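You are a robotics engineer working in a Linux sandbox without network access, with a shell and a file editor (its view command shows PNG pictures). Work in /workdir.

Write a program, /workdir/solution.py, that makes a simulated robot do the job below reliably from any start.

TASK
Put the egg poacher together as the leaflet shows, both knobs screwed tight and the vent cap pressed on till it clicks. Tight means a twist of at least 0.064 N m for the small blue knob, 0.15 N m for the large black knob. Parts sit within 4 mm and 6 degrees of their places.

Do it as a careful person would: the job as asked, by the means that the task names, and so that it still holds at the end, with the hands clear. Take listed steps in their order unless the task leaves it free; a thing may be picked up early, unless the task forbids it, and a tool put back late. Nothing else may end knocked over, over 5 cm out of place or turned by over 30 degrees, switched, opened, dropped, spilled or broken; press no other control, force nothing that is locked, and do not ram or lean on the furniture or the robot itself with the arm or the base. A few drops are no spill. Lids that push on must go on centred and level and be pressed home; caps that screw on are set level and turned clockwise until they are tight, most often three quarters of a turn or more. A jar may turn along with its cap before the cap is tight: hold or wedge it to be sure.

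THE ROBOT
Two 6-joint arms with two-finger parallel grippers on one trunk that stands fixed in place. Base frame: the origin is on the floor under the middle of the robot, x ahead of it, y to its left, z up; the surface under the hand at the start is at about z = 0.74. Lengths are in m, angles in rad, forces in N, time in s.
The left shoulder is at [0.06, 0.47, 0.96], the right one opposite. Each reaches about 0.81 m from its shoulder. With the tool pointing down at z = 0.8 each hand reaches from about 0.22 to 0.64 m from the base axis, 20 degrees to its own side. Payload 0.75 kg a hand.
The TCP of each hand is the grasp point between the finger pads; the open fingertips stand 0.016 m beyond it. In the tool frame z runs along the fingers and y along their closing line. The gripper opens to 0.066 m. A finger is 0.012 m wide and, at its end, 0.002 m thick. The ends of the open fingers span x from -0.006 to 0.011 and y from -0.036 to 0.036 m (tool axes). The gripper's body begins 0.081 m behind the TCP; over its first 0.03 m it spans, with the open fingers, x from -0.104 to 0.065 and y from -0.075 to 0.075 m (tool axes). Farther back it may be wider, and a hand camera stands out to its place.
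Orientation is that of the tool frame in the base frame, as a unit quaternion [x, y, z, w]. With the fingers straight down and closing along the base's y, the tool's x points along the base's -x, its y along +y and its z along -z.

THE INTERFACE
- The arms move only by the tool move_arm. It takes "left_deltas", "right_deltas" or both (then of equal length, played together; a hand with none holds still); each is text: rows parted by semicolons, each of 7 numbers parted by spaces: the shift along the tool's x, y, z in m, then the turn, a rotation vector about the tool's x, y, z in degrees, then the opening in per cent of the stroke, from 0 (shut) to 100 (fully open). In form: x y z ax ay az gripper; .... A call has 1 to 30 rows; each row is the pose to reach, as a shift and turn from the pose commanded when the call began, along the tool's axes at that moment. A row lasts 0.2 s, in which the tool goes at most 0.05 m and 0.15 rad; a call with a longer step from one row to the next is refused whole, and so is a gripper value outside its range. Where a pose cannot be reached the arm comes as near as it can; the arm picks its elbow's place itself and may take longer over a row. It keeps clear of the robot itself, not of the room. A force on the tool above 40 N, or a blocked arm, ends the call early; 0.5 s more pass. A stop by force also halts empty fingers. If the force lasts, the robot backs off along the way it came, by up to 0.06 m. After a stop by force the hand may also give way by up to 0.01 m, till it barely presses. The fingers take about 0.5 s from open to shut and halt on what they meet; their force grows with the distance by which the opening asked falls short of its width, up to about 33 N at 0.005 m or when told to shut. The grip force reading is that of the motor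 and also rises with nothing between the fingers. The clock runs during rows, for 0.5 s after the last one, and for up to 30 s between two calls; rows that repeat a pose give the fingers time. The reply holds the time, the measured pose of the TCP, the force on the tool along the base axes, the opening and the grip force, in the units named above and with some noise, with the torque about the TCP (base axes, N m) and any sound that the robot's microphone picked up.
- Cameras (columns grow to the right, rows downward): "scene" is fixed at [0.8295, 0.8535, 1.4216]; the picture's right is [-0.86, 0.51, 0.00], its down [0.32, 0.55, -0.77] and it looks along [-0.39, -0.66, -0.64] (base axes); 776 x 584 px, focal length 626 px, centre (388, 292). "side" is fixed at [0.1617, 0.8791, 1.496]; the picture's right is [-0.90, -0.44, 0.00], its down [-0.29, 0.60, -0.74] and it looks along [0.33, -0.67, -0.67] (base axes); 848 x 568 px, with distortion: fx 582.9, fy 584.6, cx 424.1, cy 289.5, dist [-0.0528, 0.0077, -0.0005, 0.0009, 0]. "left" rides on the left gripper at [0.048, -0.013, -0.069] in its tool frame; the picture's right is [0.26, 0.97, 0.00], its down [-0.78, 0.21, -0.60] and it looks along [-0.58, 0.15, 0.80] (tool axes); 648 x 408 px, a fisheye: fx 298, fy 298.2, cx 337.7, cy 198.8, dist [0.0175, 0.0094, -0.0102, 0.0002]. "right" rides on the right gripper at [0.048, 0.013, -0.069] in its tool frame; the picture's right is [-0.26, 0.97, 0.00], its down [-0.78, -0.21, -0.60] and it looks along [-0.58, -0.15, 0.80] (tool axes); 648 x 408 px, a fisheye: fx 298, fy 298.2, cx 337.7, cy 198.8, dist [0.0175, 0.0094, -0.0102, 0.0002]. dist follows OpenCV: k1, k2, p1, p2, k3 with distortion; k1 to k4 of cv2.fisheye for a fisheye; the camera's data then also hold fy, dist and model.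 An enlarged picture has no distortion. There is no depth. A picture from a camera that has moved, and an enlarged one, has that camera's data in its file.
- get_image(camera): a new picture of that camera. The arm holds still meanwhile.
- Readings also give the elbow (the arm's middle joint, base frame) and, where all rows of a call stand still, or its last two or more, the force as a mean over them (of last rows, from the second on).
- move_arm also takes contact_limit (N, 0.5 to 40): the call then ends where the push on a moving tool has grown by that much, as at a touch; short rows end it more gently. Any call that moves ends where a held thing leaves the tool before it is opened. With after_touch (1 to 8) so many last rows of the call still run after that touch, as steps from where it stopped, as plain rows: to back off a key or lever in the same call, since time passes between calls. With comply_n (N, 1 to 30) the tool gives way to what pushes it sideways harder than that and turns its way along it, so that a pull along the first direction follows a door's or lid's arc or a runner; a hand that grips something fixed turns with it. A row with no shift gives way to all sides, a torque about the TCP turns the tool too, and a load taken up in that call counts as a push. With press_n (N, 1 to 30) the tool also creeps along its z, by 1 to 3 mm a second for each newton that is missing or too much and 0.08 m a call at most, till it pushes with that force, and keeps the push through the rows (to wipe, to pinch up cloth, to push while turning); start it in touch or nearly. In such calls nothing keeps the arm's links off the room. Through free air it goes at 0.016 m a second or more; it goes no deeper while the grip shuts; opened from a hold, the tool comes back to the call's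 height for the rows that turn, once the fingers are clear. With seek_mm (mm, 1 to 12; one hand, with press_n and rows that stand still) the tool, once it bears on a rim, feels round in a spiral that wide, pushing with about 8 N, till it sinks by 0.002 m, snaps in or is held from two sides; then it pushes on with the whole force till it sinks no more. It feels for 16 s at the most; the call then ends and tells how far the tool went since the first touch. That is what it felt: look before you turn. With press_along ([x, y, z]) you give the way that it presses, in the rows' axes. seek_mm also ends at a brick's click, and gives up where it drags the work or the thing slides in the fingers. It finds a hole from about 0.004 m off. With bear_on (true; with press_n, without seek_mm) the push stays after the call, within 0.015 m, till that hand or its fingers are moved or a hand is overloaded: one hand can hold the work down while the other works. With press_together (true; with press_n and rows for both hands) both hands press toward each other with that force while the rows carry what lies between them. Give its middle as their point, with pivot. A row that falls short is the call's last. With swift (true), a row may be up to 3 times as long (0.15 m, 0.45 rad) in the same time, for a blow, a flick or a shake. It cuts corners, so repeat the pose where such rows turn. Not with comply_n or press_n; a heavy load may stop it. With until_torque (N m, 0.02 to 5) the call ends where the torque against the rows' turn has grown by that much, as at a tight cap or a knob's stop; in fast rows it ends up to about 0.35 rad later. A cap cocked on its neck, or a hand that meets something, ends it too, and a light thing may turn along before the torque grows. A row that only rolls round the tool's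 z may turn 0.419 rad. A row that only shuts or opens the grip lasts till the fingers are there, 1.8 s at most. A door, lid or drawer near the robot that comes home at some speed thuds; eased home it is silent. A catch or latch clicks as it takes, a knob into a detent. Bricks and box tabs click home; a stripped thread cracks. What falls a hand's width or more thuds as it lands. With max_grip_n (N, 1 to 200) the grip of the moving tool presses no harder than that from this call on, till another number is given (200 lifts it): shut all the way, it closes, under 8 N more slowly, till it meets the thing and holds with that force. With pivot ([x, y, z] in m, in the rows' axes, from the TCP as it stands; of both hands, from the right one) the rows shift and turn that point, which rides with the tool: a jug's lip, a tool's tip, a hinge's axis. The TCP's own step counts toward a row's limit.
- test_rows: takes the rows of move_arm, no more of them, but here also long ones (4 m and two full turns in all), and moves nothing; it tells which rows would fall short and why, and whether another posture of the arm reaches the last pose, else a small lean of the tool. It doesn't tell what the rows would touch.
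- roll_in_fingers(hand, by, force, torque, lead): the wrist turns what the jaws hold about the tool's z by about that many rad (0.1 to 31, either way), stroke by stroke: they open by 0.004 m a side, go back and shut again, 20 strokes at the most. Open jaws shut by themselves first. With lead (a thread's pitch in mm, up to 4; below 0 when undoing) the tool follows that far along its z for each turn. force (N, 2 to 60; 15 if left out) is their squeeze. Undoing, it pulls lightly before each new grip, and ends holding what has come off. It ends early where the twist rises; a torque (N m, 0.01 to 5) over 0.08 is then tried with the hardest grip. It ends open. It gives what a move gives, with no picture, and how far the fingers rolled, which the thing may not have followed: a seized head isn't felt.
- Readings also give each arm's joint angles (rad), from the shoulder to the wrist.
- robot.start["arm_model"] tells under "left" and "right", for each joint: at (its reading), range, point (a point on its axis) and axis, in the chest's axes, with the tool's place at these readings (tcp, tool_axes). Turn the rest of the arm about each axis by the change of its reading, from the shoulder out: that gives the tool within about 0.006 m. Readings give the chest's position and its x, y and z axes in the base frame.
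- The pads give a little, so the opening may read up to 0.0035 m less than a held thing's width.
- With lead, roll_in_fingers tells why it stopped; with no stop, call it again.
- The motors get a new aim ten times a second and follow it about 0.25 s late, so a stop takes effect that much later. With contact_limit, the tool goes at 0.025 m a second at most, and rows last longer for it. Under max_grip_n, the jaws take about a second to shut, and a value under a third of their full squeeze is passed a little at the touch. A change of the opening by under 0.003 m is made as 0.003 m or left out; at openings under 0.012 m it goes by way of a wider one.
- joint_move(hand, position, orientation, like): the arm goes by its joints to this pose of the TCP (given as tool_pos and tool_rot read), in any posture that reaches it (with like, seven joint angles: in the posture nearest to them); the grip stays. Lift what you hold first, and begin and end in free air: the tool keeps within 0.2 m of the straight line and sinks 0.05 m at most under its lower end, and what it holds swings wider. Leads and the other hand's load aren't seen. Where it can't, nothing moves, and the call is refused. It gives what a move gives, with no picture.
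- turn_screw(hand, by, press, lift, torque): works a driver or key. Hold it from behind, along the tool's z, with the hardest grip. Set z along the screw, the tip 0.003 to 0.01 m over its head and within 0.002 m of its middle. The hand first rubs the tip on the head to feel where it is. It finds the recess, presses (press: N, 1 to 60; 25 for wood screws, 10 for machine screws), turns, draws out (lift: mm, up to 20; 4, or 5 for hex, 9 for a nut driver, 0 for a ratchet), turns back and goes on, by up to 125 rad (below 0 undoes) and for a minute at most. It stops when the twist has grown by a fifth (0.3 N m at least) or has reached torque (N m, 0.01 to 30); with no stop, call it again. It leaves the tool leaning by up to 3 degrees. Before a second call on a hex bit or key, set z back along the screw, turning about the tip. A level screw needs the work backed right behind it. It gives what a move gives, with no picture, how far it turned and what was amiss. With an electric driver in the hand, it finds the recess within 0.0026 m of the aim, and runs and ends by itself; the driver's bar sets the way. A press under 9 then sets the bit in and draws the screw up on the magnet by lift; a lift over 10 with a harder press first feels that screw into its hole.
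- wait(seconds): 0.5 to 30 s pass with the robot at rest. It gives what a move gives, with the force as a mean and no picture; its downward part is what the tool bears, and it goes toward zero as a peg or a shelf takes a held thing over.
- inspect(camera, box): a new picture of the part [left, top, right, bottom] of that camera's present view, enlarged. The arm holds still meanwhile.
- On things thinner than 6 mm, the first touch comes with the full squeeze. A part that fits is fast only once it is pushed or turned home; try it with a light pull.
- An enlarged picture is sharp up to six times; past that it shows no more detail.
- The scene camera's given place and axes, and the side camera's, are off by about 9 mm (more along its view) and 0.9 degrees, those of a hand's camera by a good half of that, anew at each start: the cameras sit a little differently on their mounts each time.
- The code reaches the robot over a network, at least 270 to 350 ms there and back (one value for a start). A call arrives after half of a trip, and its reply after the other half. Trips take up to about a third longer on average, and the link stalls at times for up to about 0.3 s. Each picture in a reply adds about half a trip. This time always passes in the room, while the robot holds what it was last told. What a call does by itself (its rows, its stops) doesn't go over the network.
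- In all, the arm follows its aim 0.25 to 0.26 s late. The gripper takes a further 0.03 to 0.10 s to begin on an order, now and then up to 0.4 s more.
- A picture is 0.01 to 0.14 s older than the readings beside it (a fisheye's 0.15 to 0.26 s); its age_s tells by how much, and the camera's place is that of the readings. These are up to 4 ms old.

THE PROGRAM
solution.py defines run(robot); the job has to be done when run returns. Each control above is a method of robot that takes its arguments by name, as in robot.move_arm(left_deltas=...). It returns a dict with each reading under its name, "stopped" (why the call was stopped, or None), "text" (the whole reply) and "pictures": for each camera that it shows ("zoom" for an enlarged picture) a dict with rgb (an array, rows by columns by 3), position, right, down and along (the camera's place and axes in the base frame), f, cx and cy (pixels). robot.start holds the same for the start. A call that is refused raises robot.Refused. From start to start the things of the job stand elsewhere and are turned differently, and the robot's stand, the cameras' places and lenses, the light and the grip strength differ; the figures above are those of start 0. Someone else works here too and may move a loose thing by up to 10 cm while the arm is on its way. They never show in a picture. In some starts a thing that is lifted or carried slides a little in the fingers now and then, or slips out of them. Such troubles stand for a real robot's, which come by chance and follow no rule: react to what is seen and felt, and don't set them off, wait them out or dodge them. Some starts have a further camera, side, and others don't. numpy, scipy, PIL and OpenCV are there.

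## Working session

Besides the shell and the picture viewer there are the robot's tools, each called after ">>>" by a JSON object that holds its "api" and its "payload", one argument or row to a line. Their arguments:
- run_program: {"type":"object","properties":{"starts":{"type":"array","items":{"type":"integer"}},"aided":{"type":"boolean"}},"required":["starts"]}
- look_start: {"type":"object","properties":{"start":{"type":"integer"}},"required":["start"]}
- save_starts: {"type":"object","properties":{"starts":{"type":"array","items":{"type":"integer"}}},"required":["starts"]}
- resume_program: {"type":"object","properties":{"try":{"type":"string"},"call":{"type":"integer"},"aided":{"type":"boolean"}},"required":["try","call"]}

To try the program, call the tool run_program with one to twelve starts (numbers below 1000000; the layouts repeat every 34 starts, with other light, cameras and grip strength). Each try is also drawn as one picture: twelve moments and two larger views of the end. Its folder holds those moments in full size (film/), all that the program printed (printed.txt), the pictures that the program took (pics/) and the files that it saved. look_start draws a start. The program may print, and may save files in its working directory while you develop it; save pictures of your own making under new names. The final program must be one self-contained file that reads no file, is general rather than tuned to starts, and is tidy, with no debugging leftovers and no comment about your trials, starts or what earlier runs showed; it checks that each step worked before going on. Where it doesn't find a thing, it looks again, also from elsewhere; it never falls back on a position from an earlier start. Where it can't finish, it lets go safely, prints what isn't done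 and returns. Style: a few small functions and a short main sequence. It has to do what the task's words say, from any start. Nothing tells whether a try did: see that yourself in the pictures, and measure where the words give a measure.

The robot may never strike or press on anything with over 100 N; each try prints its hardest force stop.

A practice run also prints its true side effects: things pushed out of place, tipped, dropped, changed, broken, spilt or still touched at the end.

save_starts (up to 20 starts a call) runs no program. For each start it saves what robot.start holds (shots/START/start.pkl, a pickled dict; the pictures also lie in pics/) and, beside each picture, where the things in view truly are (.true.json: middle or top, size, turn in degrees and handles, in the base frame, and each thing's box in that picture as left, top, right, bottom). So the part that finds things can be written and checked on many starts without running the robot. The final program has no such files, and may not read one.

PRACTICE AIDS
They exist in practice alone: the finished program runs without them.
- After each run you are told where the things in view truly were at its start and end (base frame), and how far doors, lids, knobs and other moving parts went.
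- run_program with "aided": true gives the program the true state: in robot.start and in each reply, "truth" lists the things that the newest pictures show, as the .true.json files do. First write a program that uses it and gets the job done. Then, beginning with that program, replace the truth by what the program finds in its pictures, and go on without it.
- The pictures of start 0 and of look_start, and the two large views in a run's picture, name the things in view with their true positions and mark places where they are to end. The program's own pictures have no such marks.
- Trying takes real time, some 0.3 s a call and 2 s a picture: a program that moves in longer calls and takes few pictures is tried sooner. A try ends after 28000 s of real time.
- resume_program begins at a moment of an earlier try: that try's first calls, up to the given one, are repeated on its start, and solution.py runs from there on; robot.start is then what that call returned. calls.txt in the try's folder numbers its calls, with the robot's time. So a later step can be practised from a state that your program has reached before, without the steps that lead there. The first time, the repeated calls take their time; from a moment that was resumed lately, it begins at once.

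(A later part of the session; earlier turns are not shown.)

```bash
cd /workdir; cat src/a_head.py src/b_vision.py
```

```text
"""Assemble the egg poacher as its leaflet shows.

The pan is drawn to where both hands can work upright. Every part is found and
steered by the hand cameras, which calibrate the arms on the large round parts.
Lengths are in m, except in the part tables, which are in mm.
"""
from dataclasses import dataclass

import cv2
import numpy as np
from scipy.ndimage import gaussian_filter1d, maximum_filter1d
from scipy.spatial.transform import Rotation

MM, DEG = 0.001, np.pi / 180
TABLE = 0.74
AREA = np.array([[0.17, -0.85], [0.83, 0.85]])
UP = np.array([0.0, 0.0, 1.0])
DOWN = np.diag([-1.0, 1.0, -1.0])
STROKE = 0.066

METAL, DARK, BLACK = (1.6, 0, -1.0), (-0.33, -0.33, -0.33), (0.6, -0.3, -1.2)
YELLOW, RED, BLUE = (0.6, 0.2, -0.8), (0.9, -0.5, -0.4), (-1.3, 0, 1.3)


@dataclass(frozen=True, eq=False)
class Part:
    """A round part: rings of (radius, height), a colour contrast that marks it, and details.

    Holes and discs are (x, y, radius, low, high).
    """
    name: str
    rings: tuple
    colour: tuple
    height: float
    count: int = 1
    holes: tuple = ()
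    discs: tuple = ()
    period: float = 0

    @property
    def radius(self):
        return max(r for r, _ in self.rings) * MM

    @property
    def waist(self):
        return np.mean([z for r, z in self.rings if r * MM == self.radius]) * MM


CUP_HOLES = tuple((56 * np.cos(a), 56 * np.sin(a), 32, 0, 2.5) for a in np.arange(45, 360, 90) * DEG)
PAN = Part("pan", ((104, 62),), METAL, 62, period=360 * DEG)
CARRIER = Part("carrier", ((98, 1), (98, 2.5)), METAL, 22.5, holes=CUP_HOLES, period=90 * DEG)
LID = Part("lid", ((104, 10.5),), METAL, 62, discs=((0, 0, 7, 54, 54), (56, 0, 10, 48.5, 48.5)), period=360 * DEG)
CUP = Part("cup", ((17, 0), (25, 8), (35, 26), (35, 29)), YELLOW, 49, count=4, period=360 * DEG)
COLLAR = Part("collar", ((25, 0), (25, 7.3), (24.3, 8)), BLACK, 8)
BLUE_KNOB = Part("blue knob", ((8.5, 0), (11.2, 7), (11.2, 18.7), (9.4, 21)), BLUE, 21)
BLACK_KNOB = Part("black knob", ((11, 0), (17.1, 14), (17.1, 26.5), (14.9, 29)), BLACK, 29)
CAP = Part("vent cap", ((8.6, 0.3), (8.6, 14.3), (6.4, 16.7)), RED, 17)
LARGE = (PAN, CARRIER, LID)
SMALL = (CUP, COLLAR, BLUE_KNOB, BLACK_KNOB, CAP)


class Failure(Exception):
    """A step that could not be done."""


# ---------------------------------------------------------------- geometry

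def rot(vector):
    return cv2.Rodrigues(np.asarray(vector, float))[0]


def rotvec(matrix):
    return Rotation.from_matrix(matrix).as_rotvec()


def frame(position, axes=np.eye(3)):
    pose = np.eye(4)
    pose[:3, :3], pose[:3, 3] = axes, position
    return pose


def upright(xy, z, yaw=0.0):
    return frame([xy[0], xy[1], z], rot(yaw * UP))


def lifted(pose, height):
    return frame(pose[:3, 3] + height * UP, pose[:3, :3])


def backed(pose, distance):
    return pose @ frame(-distance * UP)


def inverse(pose):
    return frame(-pose[:3, :3].T @ pose[:3, 3], pose[:3, :3].T)


def apply(pose, points):
    return points @ pose[:3, :3].T + pose[:3, 3]


def nudged(pose, twist):
    return frame(pose[:3, 3] + twist[:3], rot(twist[3:]) @ pose[:3, :3])


def twist_between(pose, goal):
    return np.r_[goal[:3, 3] - pose[:3, 3], rotvec(goal[:3, :3] @ pose[:3, :3].T)]


def shift_matrix(lever):
    """Maps a twist to the same motion about a point that lies `lever` away."""
    matrix = np.eye(6)
    matrix[:3, 3:] = np.cross(lever, np.eye(3))
    return matrix


def heading(angle):
    return np.stack([np.cos(angle), np.sin(angle), 0 * angle], -1)


def bearing(vector):
    return np.arctan2(vector[1], vector[0])


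def wrap(angle, period=2 * np.pi):
    return (angle + period / 2) % period - period / 2


def norm(vector):
    return np.linalg.norm(vector, axis=-1)


# ---------------------------------------------------------------- vision

YAWS = np.arange(0, 360, 3) * DEG


class View:
    """A hand-camera picture with its colours scaled so that the table is white."""

    def __init__(self, picture, white):
        self.lens = picture
        self.rgb = cv2.GaussianBlur(picture["rgb"].astype(np.float32), (0, 0), 0.8) / white
        self.free = (cv2.blur(picture["rgb"], (5, 5)).max(2) > 8).astype(np.uint8)
        self.free = cv2.erode(self.free, np.ones((7, 7)), borderValue=0)
        self.camera = np.eye(4)
        self.spread = np.zeros((6, 6))

    def pixels(self, points):
        lens, ray = self.lens, apply(inverse(self.camera), points)
        off_axis = np.hypot(ray[..., 0], ray[..., 1]) + 1e-12
        angle = np.minimum(np.arctan2(off_axis, ray[..., 2]), 1.5)
        scale = angle * np.polyval([*lens["dist"][::-1], 1], angle ** 2) / off_axis
        return ray[..., :2] * scale[..., None] * [lens["f"], lens["fy"]] + [lens["cx"] - 0.5, lens["cy"] - 0.5]

    def sample(self, pixels, image=None):
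        image = self.rgb if image is None else image
        return cv2.remap(image, pixels.astype(np.float32), None, cv2.INTER_LINEAR)

    def hide_part(self, part, pose):
        around = heading(np.arange(0, 360, 15) * DEG)
        rings = (*part.rings, (part.rings[-1][0], part.height))
        self.hide(apply(pose, np.vstack([r * around + z * UP for r, z in rings]) * MM))

    def hide(self, points, margin=5):
        """Ignore the part of the picture that the hull of these points covers."""
        hull = cv2.convexHull(self.pixels(points).round().astype(np.int32))
        cv2.fillConvexPoly(self.free, hull, 0)
        cv2.polylines(self.free, [hull], True, 0, 2 * margin)


def circle_edges(rings, eye, count, centre=(0, 0), hole=False):
    """Points and tangents of the silhouette of stacked rings; the part lies to their left."""
    rings, centre = np.array(rings) * MM, np.r_[centre, 0] * MM
    out = heading(np.linspace(0, 2 * np.pi, count, endpoint=False))
    scale = eye[2] / (eye[2] - rings[:, 1])
    support = (rings[:, 0] + (out @ (centre - eye))[:, None]) * scale
    ring = rings[support.argmin(1) if hole else support.argmax(1)]
    return centre + out * ring[:, :1] + UP * ring[:, 1:], np.cross(UP, out) * (-1 if hole else 1)


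def outline(part, view, pose, rings=True, details=True):
    """A part's edges as this view sees them, in the part's frame."""
    eye = apply(inverse(pose), view.camera[:3, 3])
    edges = [circle_edges(part.rings, eye, 120 if part in LARGE else 48)] * rings
    for x, y, r, low, high in (part.holes + part.discs) * details:
        edges.append(circle_edges(((r, low), (r, high)), eye, 28, (x, y), bool(part.holes)))
    return [np.vstack(column) for column in zip(*edges)]


def edge_profiles(view, edges, colour, pose, reach):
    """Contrast across each edge point at offsets up to `reach` px, and the offsets' Jacobian."""
    points, tangents = apply(pose, edges[0]), edges[1] @ pose[:3, :3].T
    at = view.pixels(points)
    along = view.pixels(points + 1e-5 * tangents) - at
    along /= norm(along)[:, None] + 1e-12
    normal = along[:, ::-1] * [-1, 1]
    slope = np.stack([((view.pixels(points + 1e-5 * axis) - at) * normal).sum(1) for axis in np.eye(3)], 1) / 1e-5
    jacobian = np.hstack([slope, np.cross(points - pose[:3, 3], slope)])
    line = at[:, None] + np.arange(-reach - 1.5, reach + 1.6, 0.5)[:, None] * normal[:, None]
    rgb = np.mean([view.sample(line + side * along[:, None]) for side in (-1.5, 0, 1.5)], 0)
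    step = rgb[:, :-6] - rgb[:, 6:]
    contrast = norm(step) / 2 if colour is None else step @ colour
    free = view.sample(line, view.free)[:, 3:-3] > 0
    return contrast * free, jacobian, free[:, 2 * reach]


def search_twist(contrast, jacobian, start, spread, rng):
    """The twist within the prior that puts the most edge points on a contrast."""
    reach = contrast.shape[1] // 2
    evidence = np.clip(contrast / 0.2, 0, 1)
    weight, rows = np.linalg.inv(spread), np.arange(len(jacobian))
    scatter = np.linalg.inv(weight + jacobian.T @ jacobian / len(rows) * (4 / reach) ** 2)
    best = np.zeros(6)
    for blur in reach * np.array([0.2, 0.14, 0.1, 0.07, 0.05, 0.03, 0.02]):
        table = gaussian_filter1d(maximum_filter1d(evidence, int(blur) + 1), blur / 2 + 0.5)
        table[:, [0, -1]] = 0
        trials = best + rng.standard_normal((600, 6)) @ np.linalg.cholesky(scatter).T
        column = np.clip(np.rint(2 * trials @ jacobian.T) + reach, 0, 2 * reach).astype(int)
        score = table[rows, column].sum(1) - ((trials + start) @ weight * (trials + start)).sum(1) / 2
        elite = trials[np.argsort(score)[-20:]]
        best, scatter = elite[-8:].mean(0), np.cov(elite.T) + 0.15 * scatter
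    return best


@dataclass
class Fit:
    """Where a part was seen, how surely, and the share of its outline that showed and matched."""
    pose: np.ndarray
    spread: np.ndarray
    shown: float
    match: float
    distance: float

    @property
    def xy(self):
        return self.pose[:2, 3]

    @property
    def yaw(self):
        return bearing(self.pose[:, 0])

    @property
    def quality(self):
        return self.match ** 2 * self.shown * 0.25 / max(self.distance, 0.25)


def fit_edges(view, model, colour, guess, spread, reach):
    """Fit model(pose) -> edges to the picture, from a guess with this covariance."""
    pose, rng = guess, np.random.default_rng(0)
    while reach > 3:
        contrast, jacobian, _ = edge_profiles(view, model(pose), colour, pose, reach)
        pose = nudged(pose, search_twist(contrast, jacobian, twist_between(guess, pose), spread, rng))
        reach //= 3
    weight, offsets = np.linalg.inv(spread), np.arange(-3, 3.1, 0.5)
    for softness in (1.5, 1.0, 0.7, 0.6):
        contrast, jacobian, shown = edge_profiles(view, model(pose), colour, pose, 3)
        peak = contrast[:, 1:-1].argmax(1) + 1
        before, top, after = (contrast[np.arange(len(peak)), peak + k] for k in (-1, 0, 1))
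        miss = offsets[peak] + (after - before) / (4 * (2 * top - before - after) + 1e-9)
        found = (top > 0.05) & (top >= after) & (top >= before) & (before * after > 0)
        miss = np.where(found, miss, 0)
        trust = found * np.clip(top / 0.15, 0, 1) / (1 + (miss / softness) ** 2) ** 2
        normal = jacobian.T * trust @ jacobian + weight
        pull = jacobian.T @ (trust * miss) - weight @ twist_between(guess, pose)
        pose = nudged(pose, np.linalg.solve(normal, pull))
    match = (trust * shown).sum() / (shown.sum() + 1e-9)
    return Fit(pose, np.linalg.inv(normal), shown.mean(), match, norm(pose[:3, 3] - view.camera[:3, 3]))


def fit_part(view, part, guess, slack, details=True):
    """Fit a part that stands level within about `slack` of the guess."""
    shift = shift_matrix(guess[:3, 3] - view.camera[:3, 3])
    spread = shift @ view.spread @ shift.T + np.diag([slack, slack, MM, 0.004, 0.004, 0.1]) ** 2
    blur = 2.5 * np.sqrt(slack ** 2 + spread[2, 2] / 2) * view.lens["f"] / norm(guess[:3, 3] - view.camera[:3, 3])
    colour = DARK if part.colour is BLACK and guess[2, 3] > TABLE + 0.02 else part.colour
    return fit_edges(view, lambda pose: outline(part, view, pose, True, details), colour, guess, spread,
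                     int(np.clip(blur, 4, 30)))


def likeness(part, rgb):
    """How much each colour looks like the part (0 to 1)."""
    red, green, blue = np.moveaxis(np.log(rgb + 0.03), -1, 0)
    warmth, tint, light = red - blue, green - (red + blue) / 2, rgb.mean(-1)
    metal = ((warmth + 0.02) / 0.08, (0.02 - tint) / 0.015)
    black = ((0.85 - light) / 0.3 + np.maximum(warmth, 0) / 0.2, (0.8 - abs(warmth)) / 0.3)
    tests = {
        PAN: metal, CARRIER: metal, COLLAR: black, BLACK_KNOB: black,
        CUP: ((green - blue) / 0.5, (warmth - 0.3) / 0.5),
        CAP: ((red - green - 0.1) / 0.5, -tint / 0.15),
        BLUE_KNOB: ((-warmth - 0.2) / 0.25, (light - 0.15) / 0.1),
        LID: (tint / 0.02, (0.4 - abs(warmth)) / 0.1)}
    return np.clip(np.minimum(*tests[part]), 0, 1)


def candidates(view, part, box, height):
    """Places in the box that a ring of the part's contrast surrounds."""
    cell = min(part.radius / 4, 4 * MM)
    span = int(1.5 * part.radius / cell)
    axes = [np.arange(low - span * cell, high + (span + 1) * cell, cell) for low, high in box.T]
    grid = np.stack(np.broadcast_arrays(*np.ix_(*axes), height + part.waist), -1)
    pixels = view.pixels(grid)
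    level = view.rgb @ np.float32(METAL) * 4 if part in LARGE else likeness(part, view.rgb)
    slope = np.array(np.gradient(cv2.GaussianBlur(view.sample(pixels, level), (0, 0), 0.8)))
    slope *= cv2.erode(view.sample(pixels, view.free), np.ones((3, 3))) / (np.hypot(*slope) + 0.12)
    offset = np.mgrid[-span:span + 1, -span:span + 1] * cell
    ring = np.exp(-((np.hypot(*offset) - part.radius) / (1.4 * cell)) ** 2)
    score = sum(cv2.filter2D(slope[k], -1, -offset[k] / part.radius * ring / ring.sum()) for k in (0, 1))
    score, grid = score[span:-span, span:-span], grid[span:-span, span:-span]
    peaks = (score == cv2.dilate(score, np.ones((span, span)))) & (score > 0.12) & (norm(grid - view.camera[:3, 3]) < 0.6)
    return grid[peaks][np.argsort(-score[peaks])][:part.count + 2, :2]


def filling(view, part, pose):
    """How well the colours inside the outline suit the part."""
    shares = (0.2, 0.93) if part is CARRIER else (0.5, 0.7)
    points = np.multiply.outer(shares, heading(np.arange(0, 360, 15) * DEG)) * part.radius + UP * part.waist
    pixels = view.pixels(apply(pose, points))
    free = view.sample(pixels, view.free)
    return (likeness(part, view.sample(pixels)) * free).sum() / (free.sum() + 1)


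def detail_yaw(view, part, pose):
    """The yaw at which the part's holes or discs lie best on contrasts."""
    yaws = YAWS[YAWS < part.period]
    points, tangents = outline(part, view, pose, rings=False)
    turns = [upright((0, 0), 0, yaw - bearing(pose[:, 0])) for yaw in yaws]
    edges = [np.vstack([apply(turn, column) for turn in turns]) for column in (points, tangents)]
    contrast, _, shown = edge_profiles(view, edges, part.colour, pose, 3)
    evidence = np.where(shown, np.clip(contrast.max(1) / 0.2, 0, 1) - 0.3, 0).reshape(len(yaws), -1)
    return yaws[gaussian_filter1d(evidence.sum(1), 1, mode="wrap").argmax()]


def handle_votes(view, pose):
    """For each yaw, how much the picture shows a dark bar where the pan's handle would be."""
    spots = np.array([[x, y, 40] for x in range(135, 240, 10) for y in (-22, -5, 5, 22)]) * MM
    pixels = view.pixels(np.array([apply(upright(pose[:2, 3], pose[2, 3], yaw), spots) for yaw in YAWS]))
    blue = view.sample(pixels)[..., 2].reshape(len(YAWS), -1, 4)
    free = view.sample(pixels, view.free).reshape(blue.shape).min(2)
    ridge = np.minimum(blue[..., 0] / (blue[..., 1] + 0.01), blue[..., 3] / (blue[..., 2] + 0.01))
    return (np.clip((ridge - 1.15) / 0.4, -0.2, 1) * free).mean(1)


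def tab_votes(view, pose):
    """For each yaw, how well the picture suits a cup's tab there: yellow outside the cup, bright inside."""
    spots = np.stack(np.meshgrid([31.5], np.arange(-7.5, 8, 2.5), [49, 44, 39]), -1).reshape(-1, 3) * MM
    points = np.array([apply(upright(pose[:2, 3], pose[2, 3], yaw), spots) for yaw in YAWS])
    pixels, local, eye = view.pixels(points), apply(inverse(pose), points), apply(inverse(pose), view.camera[:3, 3])
    behind = norm((eye + (local - eye) * (eye[2] - 29 * MM) / (eye[2] - local[..., 2:]))[..., :2])
    rgb = view.sample(pixels)
    flange = view.sample(view.pixels(apply(pose, (heading(YAWS) * 31.5 + 29 * UP) * MM))[None])[0]
    flange = np.median(flange[likeness(CUP, flange) >= np.median(likeness(CUP, flange))], 0)
    bright = np.clip(1.5 - norm(rgb - flange) / (0.12 * norm(flange) + 0.01), 0, 1)
    votes = np.where(behind > 36.5 * MM, likeness(CUP, rgb) - 0.5, (behind < 27 * MM) * (spots[:, 2] > 45 * MM) * (bright - 0.5))
    return (votes * view.sample(pixels, view.free)).mean(1)


def find(view, part, box=AREA, height=TABLE):
    """Well-matching fits of the part standing inside the box, best first."""
    fits = []
    for xy in candidates(view, part, box, height):
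        if filling(view, part, upright(xy, height)) < 0.3:
            continue
        fit = fit_part(view, part, upright(xy, height), 8 * MM if part in LARGE else 4 * MM, not part.period)
        if part in (CARRIER, LID):
            fit = fit_part(view, part, upright(fit.xy, height, detail_yaw(view, part, fit.pose)), 3 * MM)
        fresh = all(norm(fit.xy - other.xy) > part.radius for other in fits)
        if fresh and fit.match > 0.25 and fit.shown > 0.45 and filling(view, part, fit.pose) > 0.35:
            fits.append(fit)
    return sorted(fits, key=lambda fit: -fit.match)


def find_large(view):
    """The pan, carrier and lid as far as this view shows them clearly."""
    found = {}
    fits = [(part, fit) for part in LARGE for fit in find(view, part)[:1] if fit.match > 0.4]
    for part, fit in sorted(fits, key=lambda pair: -pair[1].match):
        if all(norm(fit.xy - other.xy) > 0.16 for other in found.values()):
            found[part] = fit
    return found


def bare_table(view, points):
    """Which of these points show the table's own colour."""
    pixels = view.pixels(points)
    red, green, blue = np.moveaxis(np.log(view.sample(pixels) + 0.03), -1, 0)
    plain = (abs(red - blue + 0.04) < 0.15) & (abs(green - (red + blue) / 2) < 0.04) & (green > -0.7)
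    return plain & (view.sample(pixels, view.free) > 0)


def finger_corners(opening, side, length):
    """A finger's cross-section at this distance behind its tip, in the tool frame."""
    tip = np.array([[-1.4, 0, 15.8], [8.4, 0, 15.8], [8.4, 1.9, 15.8], [-1.4, 1.9, 15.8]]) * MM
    taper = np.array([[-0.35, 0.093, -1], [0.2, 0.093, -1], [0.203, 0.425, -1], [-0.2, 0.425, -1]])
    return (tip + length * taper + [0, opening / 2, 0]) * [1, side, 1]


def finger_edges(opening):
    """The fingers' silhouette as the hand camera sees it."""
    points, tangents = [], []
    for side in (-1, 1):
        tip, root = finger_corners(opening, side, 0), finger_corners(opening, side, 0.03)
        for start, end, count in ((root[0], tip[0], 14), (tip[0], tip[1], 8), (tip[2], root[2], 14)):
            points.append(np.linspace(start, end, count + 4)[2:-2])
            tangents.append(np.tile(side * (start - end) / norm(end - start), (count, 1)))
    return np.vstack(points), np.vstack(tangents)
```

```bash
cd /workdir; cat src/c_arm.py src/d_bench.py
```

```text
# ---------------------------------------------------------------- arms

JOINTS = [0, 1, 3, 4, 5, 6]
PLAY = np.array([5, 30, 7, 4, 7, 3]) * 1e-3
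STIFFNESS = np.array([250, 250, 250, 100, 145, 25])
ERROR_SIZE = np.array([15, 25, 35, 50, 50, 40, 0.7, 0.3, 0.5, 6, 6, 6, 2, 2, 3]) * 1e-3


class Arm:
    """One arm with its hand camera.

    `error` holds what the readings don't tell: six joint offsets, the camera's
    offset on its mount and a shift of the base. Poses are true poses throughout.
    """

    def __init__(self, robot, name):
        self.robot, self.name, start = robot, name, robot.start
        model, picture = start["arm_model"][name], start["pictures"][name]
        self.zero, self.limits = np.array(model["at"])[JOINTS], np.array(model["range"])[JOINTS]
        self.pivots = np.array(model["point"])[JOINTS] + start["chest position"]
        self.axes = np.array(model["axis"])[JOINTS]
        self.axes /= norm(self.axes)[:, None]
        self.shoulder = self.pivots[1]
        self.rest = frame(np.add(model["tcp"], start["chest position"]), rot(rotvec(np.transpose(model["tool_axes"]))))
        self.stated_mount = self.mount = inverse(self.rest) @ camera_pose(picture)
        self.q, self.command, self.sag = self.zero.copy(), self.zero.copy(), np.zeros(6)
        self.reading, self.asked = start, STROKE
        self.load, self.held = None, np.eye(4)
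        self.clockwise = np.eye(6)[5] * np.sign(self.axes[5] @ self.rest[:3, 2])
        self.white = table_colour(picture["rgb"])
        self.error, self.sightings = np.zeros(15), []
        at_tool = np.c_[self.chain(self.q)[1][:3], np.zeros((3, 9))] / (6 * MM)
        self.prior = np.diag(ERROR_SIZE ** -2.0) + at_tool.T @ at_tool
        self.error_spread = np.linalg.inv(self.prior)

    def read(self, key):
        return np.array(self.reading[f"{self.name}_{key}"])

    # -- kinematics

    def chain(self, q):
        """The tool pose and its Jacobian at these joint angles."""
        motion, axes, pivots = np.eye(4), [], []
        for axis, pivot, angle in zip(self.axes, self.pivots, q - self.zero):
            axes.append(motion[:3, :3] @ axis)
            pivots.append(apply(motion, pivot))
            turn = rot(axis * angle)
            motion = motion @ frame(pivot - turn @ pivot, turn)
        pose = motion @ self.rest
        return pose, np.hstack([np.cross(axes, pose[:3, 3] - pivots), axes]).T

    def true_chain(self, q):
        pose, jacobian = self.chain(q + self.error[:6])
        pose[:3, 3] += self.error[12:]
        return pose, jacobian

    @property
    def tool(self):
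        return self.true_chain(self.q)[0]

    def may_reach(self, goal):
        return norm(backed(goal, 0.2)[:3, 3] - self.shoulder) < 0.62

    def solve(self, goal, q=None):
        """Joint angles for a tool pose, or None where it is out of reach."""
        if not self.may_reach(goal):
            return None
        if q is None:
            swing = -bearing(goal[:3, 3] - self.shoulder)
            q = np.array([swing, 0.7, 1.3, 0, 1.1, wrap(swing + bearing(-goal[:3, 0]))])
        for _ in range(20):
            pose, jacobian = self.true_chain(q)
            miss = twist_between(pose, goal)
            if abs(miss).max() < 1e-5:
                q[5] = wrap(q[5])
                inside = (q > self.limits[:, 0] + 0.03) & (q < self.limits[:, 1] - 0.03)
                return q if inside.all() and q[2] > 0.3 and q[4] > 0.15 else None
            step = np.linalg.solve(jacobian.T @ jacobian + 1e-7 * np.eye(6), jacobian.T @ miss)
            q = q + step * min(1, 0.4 / abs(step).max())
        return None

    def solve_all(self, goals):
        joints = []
        for goal in goals:
            joints.append(self.solve(goal))
            if joints[-1] is None:
                return None
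        return np.array(joints)

    def leaning(self, point, yaw, lean):
        """The tool pose at a point: camera looking toward `yaw`, fingers leaning away from the shoulder."""
        across = np.cross(heading(bearing(point - self.shoulder)), UP)
        return frame(point, rot(across * lean) @ rot(yaw * UP) @ DOWN)

    def reaching(self, point, yaw):
        """The most upright reachable pose at a point."""
        for lean in np.arange(0, 55, 3) * DEG:
            pose = self.leaning(point, yaw, lean)
            if self.solve(pose) is not None:
                return pose
        return None

    # -- motion

    def send(self, commands, opening=None, **options):
        """Play joint commands as rows and take in the reply."""
        self.asked = self.asked if opening is None else opening
        origin = inverse(self.chain(self.command)[0])
        poses = [origin @ self.chain(command)[0] for command in commands]
        rows = [np.r_[pose[:3, 3], rotvec(pose[:3, :3]) / DEG, 100 * self.asked / STROKE] for pose in poses]
        steps = np.array([twist_between(a, b) for a, b in zip([np.eye(4)] + poses, poses)])
        if norm(steps[:, :3]).max() > 0.048 or norm(steps[:, 3:]).max() > 0.145:
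            options["swift"] = True
        options[f"{self.name}_deltas"] = ";".join(" ".join(f"{value:.5f}" for value in row) for row in rows)
        self.command = commands[-1].copy()
        self.take_in(self.robot.move_arm(**options))

    def take_in(self, reply):
        self.reading = reply
        q = self.read("joint angles")[JOINTS]
        pose, jacobian = self.chain(q)
        gain = np.linalg.solve(jacobian[:3] @ jacobian[:3].T + 0.03 * np.eye(3), jacobian[:3]).T
        self.q = q + gain @ (self.read("tool_pos") - pose[:3, 3])
        if reply["stopped"] or "out of reach" in reply["text"]:
            self.command = self.q.copy()

    def follow(self, path, opening=None):
        """Run a joint path, leading each joint by its friction play, and learn the sag from the result."""
        for first in range(0, len(path), 30):
            lead, before, commands = self.command - self.q - self.sag, self.q, []
            for previous, q in zip([self.q] + path[first:], path[first:first + 30]):
                lead = np.where(abs(q - previous) > 3e-4, np.sign(q - previous) * PLAY / 2, lead)
                commands.append(q + self.sag + lead)
            self.send(commands, opening)
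            if self.reading["stopped"]:
                raise Failure(f"the {self.name} arm was stopped: {self.reading['stopped']}")
            actual = self.command - self.q
            sliding = (abs(self.q - before) > 2e-3) & (abs(lead) >= PLAY / 2)
            self.sag = np.where(sliding, actual - lead, np.clip(self.sag, actual - PLAY / 2, actual + PLAY / 2))

    def move(self, *goals, opening=None, speed=1.0):
        """Go through these tool poses in straight lines."""
        path = [self.q]
        for goal in goals:
            start, end = path[-1], self.solve(goal)
            if end is None:
                raise Failure(f"a pose is out of the {self.name} arm's reach")
            origin = self.true_chain(start)[0]
            size = max(norm(goal[:3, 3] - origin[:3, 3]) / 0.045, abs(end - start).max() / 0.25)
            for t in np.linspace(0, 1, int(size / speed + 2.5) + 1)[1:]:
                share = t * t * (2.5 - 1.5 * t) if size > 2 else t * (2 - t)
                q = start + share * (end - start)
                on_line = frame(origin[:3, 3] + share * (goal[:3, 3] - origin[:3, 3]), self.true_chain(q)[0][:3, :3])
                exact = self.solve(on_line, q)
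                path.append(q if exact is None else exact)
        self.follow(path[1:], opening)

    def raised(self, pose, height):
        """The pose lifted to this height, and drawn in toward the shoulder if need be."""
        pose = lifted(pose, max(0, height - pose[2, 3]))
        inward = -heading(bearing(pose[:3, 3] - self.shoulder))
        for distance in np.cumsum(np.arange(30)) * MM:
            drawn = frame(pose[:3, 3] + distance * inward, pose[:3, :3])
            if self.solve(drawn) is not None:
                return drawn
        return pose

    def travel(self, goal, height=TABLE + 0.17, opening=None):
        """Go to a pose by way of a safe height."""
        far = norm(goal[:2, 3] - self.tool[:2, 3]) > 0.01
        ends = [self.raised(pose, height) for pose in (self.tool, goal) if far and pose[2, 3] < height - 0.01]
        self.move(*ends, goal, opening=opening)

    def trim(self, goal):
        """A short, exact move that leaves elbow and forearm still where they are nearly right."""
        q = self.solve(goal, self.q.copy())
        if q is None:
            raise Failure(f"a pose is out of the {self.name} arm's reach")
        still = [j for j in (2, 3) if abs(q[j] - self.q[j]) < 0.016]
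        q[still] = self.q[still]
        pose, jacobian = self.true_chain(q)
        q[[0, 1, 4, 5]] += np.linalg.solve(jacobian[[0, 1, 2, 5]][:, [0, 1, 4, 5]], twist_between(pose, goal)[[0, 1, 2, 5]])
        self.follow([self.q + share * (q - self.q) for share in (0.6, 0.9, 1, 1)])

    def settle(self, goal, tolerance=MM):
        for _ in range(4):
            miss = twist_between(self.tool, goal)
            if norm(miss[:3] * [1, 1, 0.5]) < tolerance and norm(miss[3:]) < 1.5 * DEG:
                break
            self.trim(goal)

    def grip(self, opening):
        self.send([self.command], opening)
        return float(self.read("opening"))

    def push(self, newtons):
        """The change of the joint command that makes the soft arm press straight down with this force."""
        return self.true_chain(self.q)[1][2] * -newtons / STIFFNESS

    def glide(self, change, rows, **options):
        """Change the joint command evenly; True if it ran without a stop."""
        self.send([self.command + change * share for share in np.linspace(0, 1, rows + 1)[1:]], **options)
        return not self.reading["stopped"]

    def seek(self, width, newtons):
        """Press down and feel round for a hole."""
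        self.send([self.command] * 3, press_n=newtons, seek_mm=width, press_along=list(-self.tool[2, :3]))
        self.command = self.q + self.sag + (0 if self.reading["stopped"] else self.push(newtons))

    # -- camera and calibration

    def camera(self, q):
        """The true camera pose and its Jacobian with respect to `error`."""
        tool, jacobian = self.true_chain(q)
        pose = tool @ nudged(np.eye(4), self.error[6:12]) @ self.mount
        at_tool = np.hstack([jacobian, np.kron(np.eye(2), tool[:3, :3]), np.eye(6, 3)])
        return pose, shift_matrix(pose[:3, 3] - tool[:3, 3]) @ at_tool

    def look(self):
        picture = self.robot.get_image(camera=self.name)["pictures"][self.name]
        return self.view_of(picture)

    def view_of(self, picture):
        pose, jacobian = self.chain(self.q)
        self.q = self.q + np.linalg.solve(jacobian, twist_between(pose, camera_pose(picture) @ inverse(self.stated_mount)))
        view = View(picture, self.white)
        view.q, view.opening = self.q, float(self.read("opening"))
        self.place_view(view)
        for side in (-1, 1):
            corners = [finger_corners(view.opening, side, length) for length in (*np.arange(0, 0.09, 0.01), 0.11)]
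            view.hide(apply(self.tool, np.vstack(corners)), 3)
        return view

    def place_view(self, view):
        view.camera, jacobian = self.camera(view.q)
        view.spread = jacobian @ self.error_spread @ jacobian.T + np.diag([MM] * 3 + [0.004] * 3) ** 2

    def calibrate_mount(self, picture):
        """Find the camera's true place on the hand from the fingers' silhouette."""
        guess = inverse(self.stated_mount)
        shift = shift_matrix(guess[:3, 3])
        spread = shift @ np.diag([3.5 * MM, 3.5 * MM, 7 * MM, 0.008, 0.008, 0.008]) ** 2 @ shift.T
        edges = finger_edges(float(self.read("opening")))
        fit = fit_edges(View(picture, self.white), lambda _: edges, DARK, guess, spread, 45)
        self.mount = inverse(fit.pose)
        return fit.match > 0.7

    def note(self, view, fit, landmark, height):
        """Keep the sighting of a level part at a known height."""
        spread = fit.spread[:5, :5] * 4 + np.diag([1.2 * MM, 1.2 * MM, 0.8 * MM, 0.004, 0.004]) ** 2
        self.sightings.append((view.q, inverse(view.camera) @ fit.pose, np.linalg.inv(spread), landmark, height))

    def calibrate(self):
        """Estimate `error` anew from all the sightings."""
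        places = {}
        for _ in range(6):
            terms = []
            for q, seen, weight, mark, z in self.sightings:
                camera, jacobian = self.camera(q)
                pose = camera @ seen
                miss = np.r_[pose[:3, 3] - [*places.setdefault(mark, pose[:2, 3]), z], np.cross(UP, pose[:3, 2])[:2]]
                terms.append((mark, miss, (shift_matrix(pose[:3, 3] - camera[:3, 3]) @ jacobian)[:5], weight))
            marks = list(places)
            normal = np.eye(15 + 2 * len(marks))
            normal[:15, :15] = self.prior
            pull = np.r_[-self.prior @ self.error, np.zeros(2 * len(marks))]
            for mark, miss, jacobian, weight in terms:
                full = np.c_[jacobian, -np.kron(np.equal(marks, mark), np.eye(5, 2))]
                weight = weight / (1 + miss @ weight @ miss / 15)
                normal += full.T @ weight @ full
                pull -= full.T @ weight @ miss
            step = np.linalg.solve(normal, pull)
            self.error = self.error + step[:15]
            places = {mark: places[mark] + shift for mark, shift in zip(marks, step[15:].reshape(-1, 2))}
        self.error_spread = np.linalg.inv(normal)[:15, :15]


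def camera_pose(picture):
    return frame(picture["position"], rot(rotvec(np.transpose([picture[key] for key in ("right", "down", "along")]))))


def table_colour(rgb):
    colours = cv2.blur(rgb, (5, 5))[::4, ::4].reshape(-1, 3).astype(np.float32) + 1
    warmth = np.log(colours[:, 0] / colours[:, 2])
    bluish = (warmth < np.percentile(warmth, 25)) & (colours[:, 1] > 60)
    near = abs(warmth - np.median(warmth[bluish]) - 0.02) < 0.07
    return np.median(colours[near & (colours[:, 1] > 60)], 0)


# ---------------------------------------------------------------- the things on the table

SURVEY = ((0.33, 0.36, 0), (0.28, 0.10, 0), (0.44, 0.15, -20), (0.50, 0.30, -70),
          (0.54, 0.30, 20), (0.45, 0.35, 90), (0.52, 0.50, 20))
PARKING = (0.33, 0.45, 0)


@dataclass(eq=False)
class Thing:
    """A part as last seen. `mark` names it as a landmark for as long as it stays put."""
    part: Part
    pose: np.ndarray
    level: float = TABLE
    votes: np.ndarray = 0.0
    mark: int = 0
    fitted: bool = False

    @property
    def xy(self):
        return self.pose[:2, 3]

    @property
    def yaw(self):
        return bearing(self.pose[:, 0])

    @property
    def footprint(self):
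        """Upright cylinders (x, y, radius, top) that enclose it."""
        top = self.level + self.part.height * MM
        handle = [[*apply(self.pose, np.array([r * MM, 0, 0]))[:2], 0.016, top] for r in range(115, 240, 15)]
        return np.array([[*self.xy, self.part.radius, top]] + handle * (self.part is PAN))

    def moved_to(self, pose):
        self.pose, self.level = upright(pose[:2, 3], pose[2, 3], bearing(pose[:, 0])), pose[2, 3]
        self.votes, self.mark = 0.0, self.mark + 1

    def update(self, view, fit):
        yaw = fit.yaw if self.part in (CARRIER, LID) else self.yaw
        if self.part in (PAN, CUP):
            self.votes = self.votes + (tab_votes if self.part is CUP else handle_votes)(view, fit.pose)
            smooth = gaussian_filter1d(self.votes, 1.5, mode="wrap")
            if smooth.max() > 0.03:
                near = abs(wrap(YAWS - YAWS[smooth.argmax()])) < 20 * DEG
                yaw = bearing(near * np.maximum(smooth - 0.6 * smooth.max(), 0) @ heading(YAWS))
        self.pose = upright(fit.xy, fit.pose[2, 3], yaw)


def gap(cylinders, others):
    """The least free distance between two sets of footprints."""
    return (norm(cylinders[:, None, :2] - others[:, :2]) - cylinders[:, 2:3] - others[:, 2]).min()


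def swept(cylinders, shift):
    """The footprints that these pass through on a straight shift."""
    return np.vstack([cylinders + np.r_[share * shift, 0, 0] for share in np.linspace(0, 1, 21)])


class Bench:
    """Both arms and all the parts."""

    def __init__(self, robot):
        self.left, self.right = self.arms = Arm(robot, "left"), Arm(robot, "right")
        self.things, self.busy = [], None
        self.places, self.room, self.reserved = np.zeros((0, 2)), np.zeros(0), np.zeros((0, 4))

    def __getitem__(self, part):
        return next(thing for thing in self.things if thing.part is part)

    def footprints(self, *spared):
        return np.vstack([thing.footprint for thing in self.things if thing not in spared])

    def use(self, arm):
        """Park the other arm, so that this one has the table to itself."""
        if self.busy not in (None, arm):
            self.busy.travel(overlook(self.busy, *PARKING), opening=STROKE)
        self.busy = arm
        return arm


def overlook(arm, x, y, yaw):
    side = np.sign(arm.shoulder[1])
    return frame([x, side * y, TABLE + 0.26], rot(side * yaw * DEG * UP) @ rot([0, 10 * DEG, 0]) @ DOWN)


def sweep(bench, arm, turn):
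    """Pictures of this arm's half of the table."""
    views = []
    for x, y, yaw in SURVEY:
        bench.use(arm).travel(overlook(arm, x, y, yaw + turn), opening=STROKE)
        views.append(arm.look())
    return views


def calibrate_on(arm, views):
    for _ in range(2):
        arm.sightings = []
        for view in views:
            for part, fit in find_large(view).items():
                arm.note(view, fit, f"{part.name} 0", TABLE)
        arm.calibrate()
        for view in views:
            arm.place_view(view)


def identify(views, parts, known=()):
    """Things for these parts, at the places that most views agree on and that nothing else claims."""
    claims, things = [], []
    for part in set(parts):
        seen = [(view, fit) for view in views for fit in find(view, part)]
        for _, first in seen:
            near = [(view, fit) for view, fit in seen if norm(fit.xy - first.xy) < 0.025]
            claims.append((sum(fit.quality for _, fit in near), part, near))
    for _, part, near in sorted(claims, key=lambda claim: -claim[0]):
        thing = Thing(part, np.eye(4))
        for view, fit in sorted(near, key=lambda pair: pair[1].quality):
            thing.update(view, fit)
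        wanted = sum(other.part is part for other in things) < parts.count(part)
        if wanted and all(gap(thing.footprint[:1], other.footprint) > -0.02 for other in (*known, *things)):
            things.append(thing)
    return things


def map_table(views, things):
    """Places on the table and how far each lies from its edge or from anything unknown."""
    grid = np.stack(np.broadcast_arrays(*np.ix_(*(np.arange(*span, 0.01) for span in AREA.T)), TABLE), -1)
    table = sum(bare_table(view, grid) for view in views) > 0
    for x, y, radius, _ in np.vstack([thing.footprint for thing in things]):
        table |= norm(grid[..., :2] - [x, y]) < radius + 0.02
    table = cv2.morphologyEx(np.pad(table.astype(np.uint8), 3), cv2.MORPH_CLOSE, np.ones((3, 3)))
    room = cv2.distanceTransform(table, cv2.DIST_L2, 5)[3:-3, 3:-3] * 0.01
    return grid[..., :2].reshape(-1, 2), room.ravel()


def survey(bench):
    """Calibrate both arms and find every part, looking from new stations until none is missing."""
    parts = [part for part in LARGE + SMALL for _ in range(part.count)]
    views = {arm: [] for arm in bench.arms}
    for turn in (0, 30, -30):
        for arm in bench.arms:
            views[arm] += sweep(bench, arm, turn)
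            calibrate_on(arm, views[arm])
        bench.things = identify(sum(views.values(), []), parts)
        if len(bench.things) == len(parts):
            bench.places, bench.room = map_table(sum(views.values(), []), bench.things)
            return
    raise Failure("not all the parts are in sight")


def sight(bench, arm, thing, view, slack):
    """Update a thing from a view in which it stands within `slack` of where it was; False if it doesn't show."""
    part = thing.part
    if slack < 0.01:
        fits = [fit_part(view, part, upright(thing.xy, thing.level, thing.yaw), slack)]
        fits = [fit for fit in fits if fit.match > 0.3 and fit.shown > 0.2]
    else:
        others = bench.footprints(thing, *(other for other in bench.things if other.level > thing.level + 0.01))
        fits = find(view, part, thing.xy + np.array([[-slack], [slack]]), thing.level)
        fits = [fit for fit in fits if thing.level > TABLE + 0.01 or gap(np.array([[*fit.xy, part.radius]]), others) > -0.02]
    if not fits:
        return False
    fit = max(fits, key=lambda fit: fit.match - norm(fit.xy - thing.xy))
    if norm(fit.xy - thing.xy) > 0.02:
        thing.moved_to(upright(fit.xy, thing.level, thing.yaw))
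    if part in LARGE and fit.match > 0.4:
        arm.note(view, fit, f"{part.name} {thing.mark}", thing.level)
        seen = inverse(view.camera) @ fit.pose
        arm.calibrate()
        arm.place_view(view)
        fit.pose = view.camera @ seen
    thing.update(view, fit)
    return True


def look_at(bench, arm, thing, turn=0):
    """A view of a thing from above, with the camera swung round it by `turn` degrees."""
    yaw = bearing(thing.pose[:3, 3] - arm.shoulder) + turn * DEG
    point = np.r_[thing.xy, thing.level + (0.17 if thing.part in LARGE else 0.13)] - 0.02 * heading(yaw)
    bench.use(arm).travel(arm.raised(arm.leaning(point, yaw, 0), 0), max(point[2], TABLE + 0.17), STROKE)
    return arm.look()


def search(bench, thing):
    """Find a thing anew: from three sides near where it was, then all over the table."""
    arm = min(bench.arms, key=lambda arm: norm(thing.xy - arm.shoulder[:2]))
    for turn in (0, 70, -70):
        view = look_at(bench, arm, thing, turn)
        if sight(bench, arm, thing, view, 0.13):
            return
    views = [view for arm in bench.arms for view in sweep(bench, arm, 15)]
    found = identify(views, [thing.part], [other for other in bench.things if other is not thing])
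    if not found:
        raise Failure(f"the {thing.part.name} is nowhere in sight")
    thing.moved_to(upright(found[0].xy, TABLE, found[0].yaw))
```

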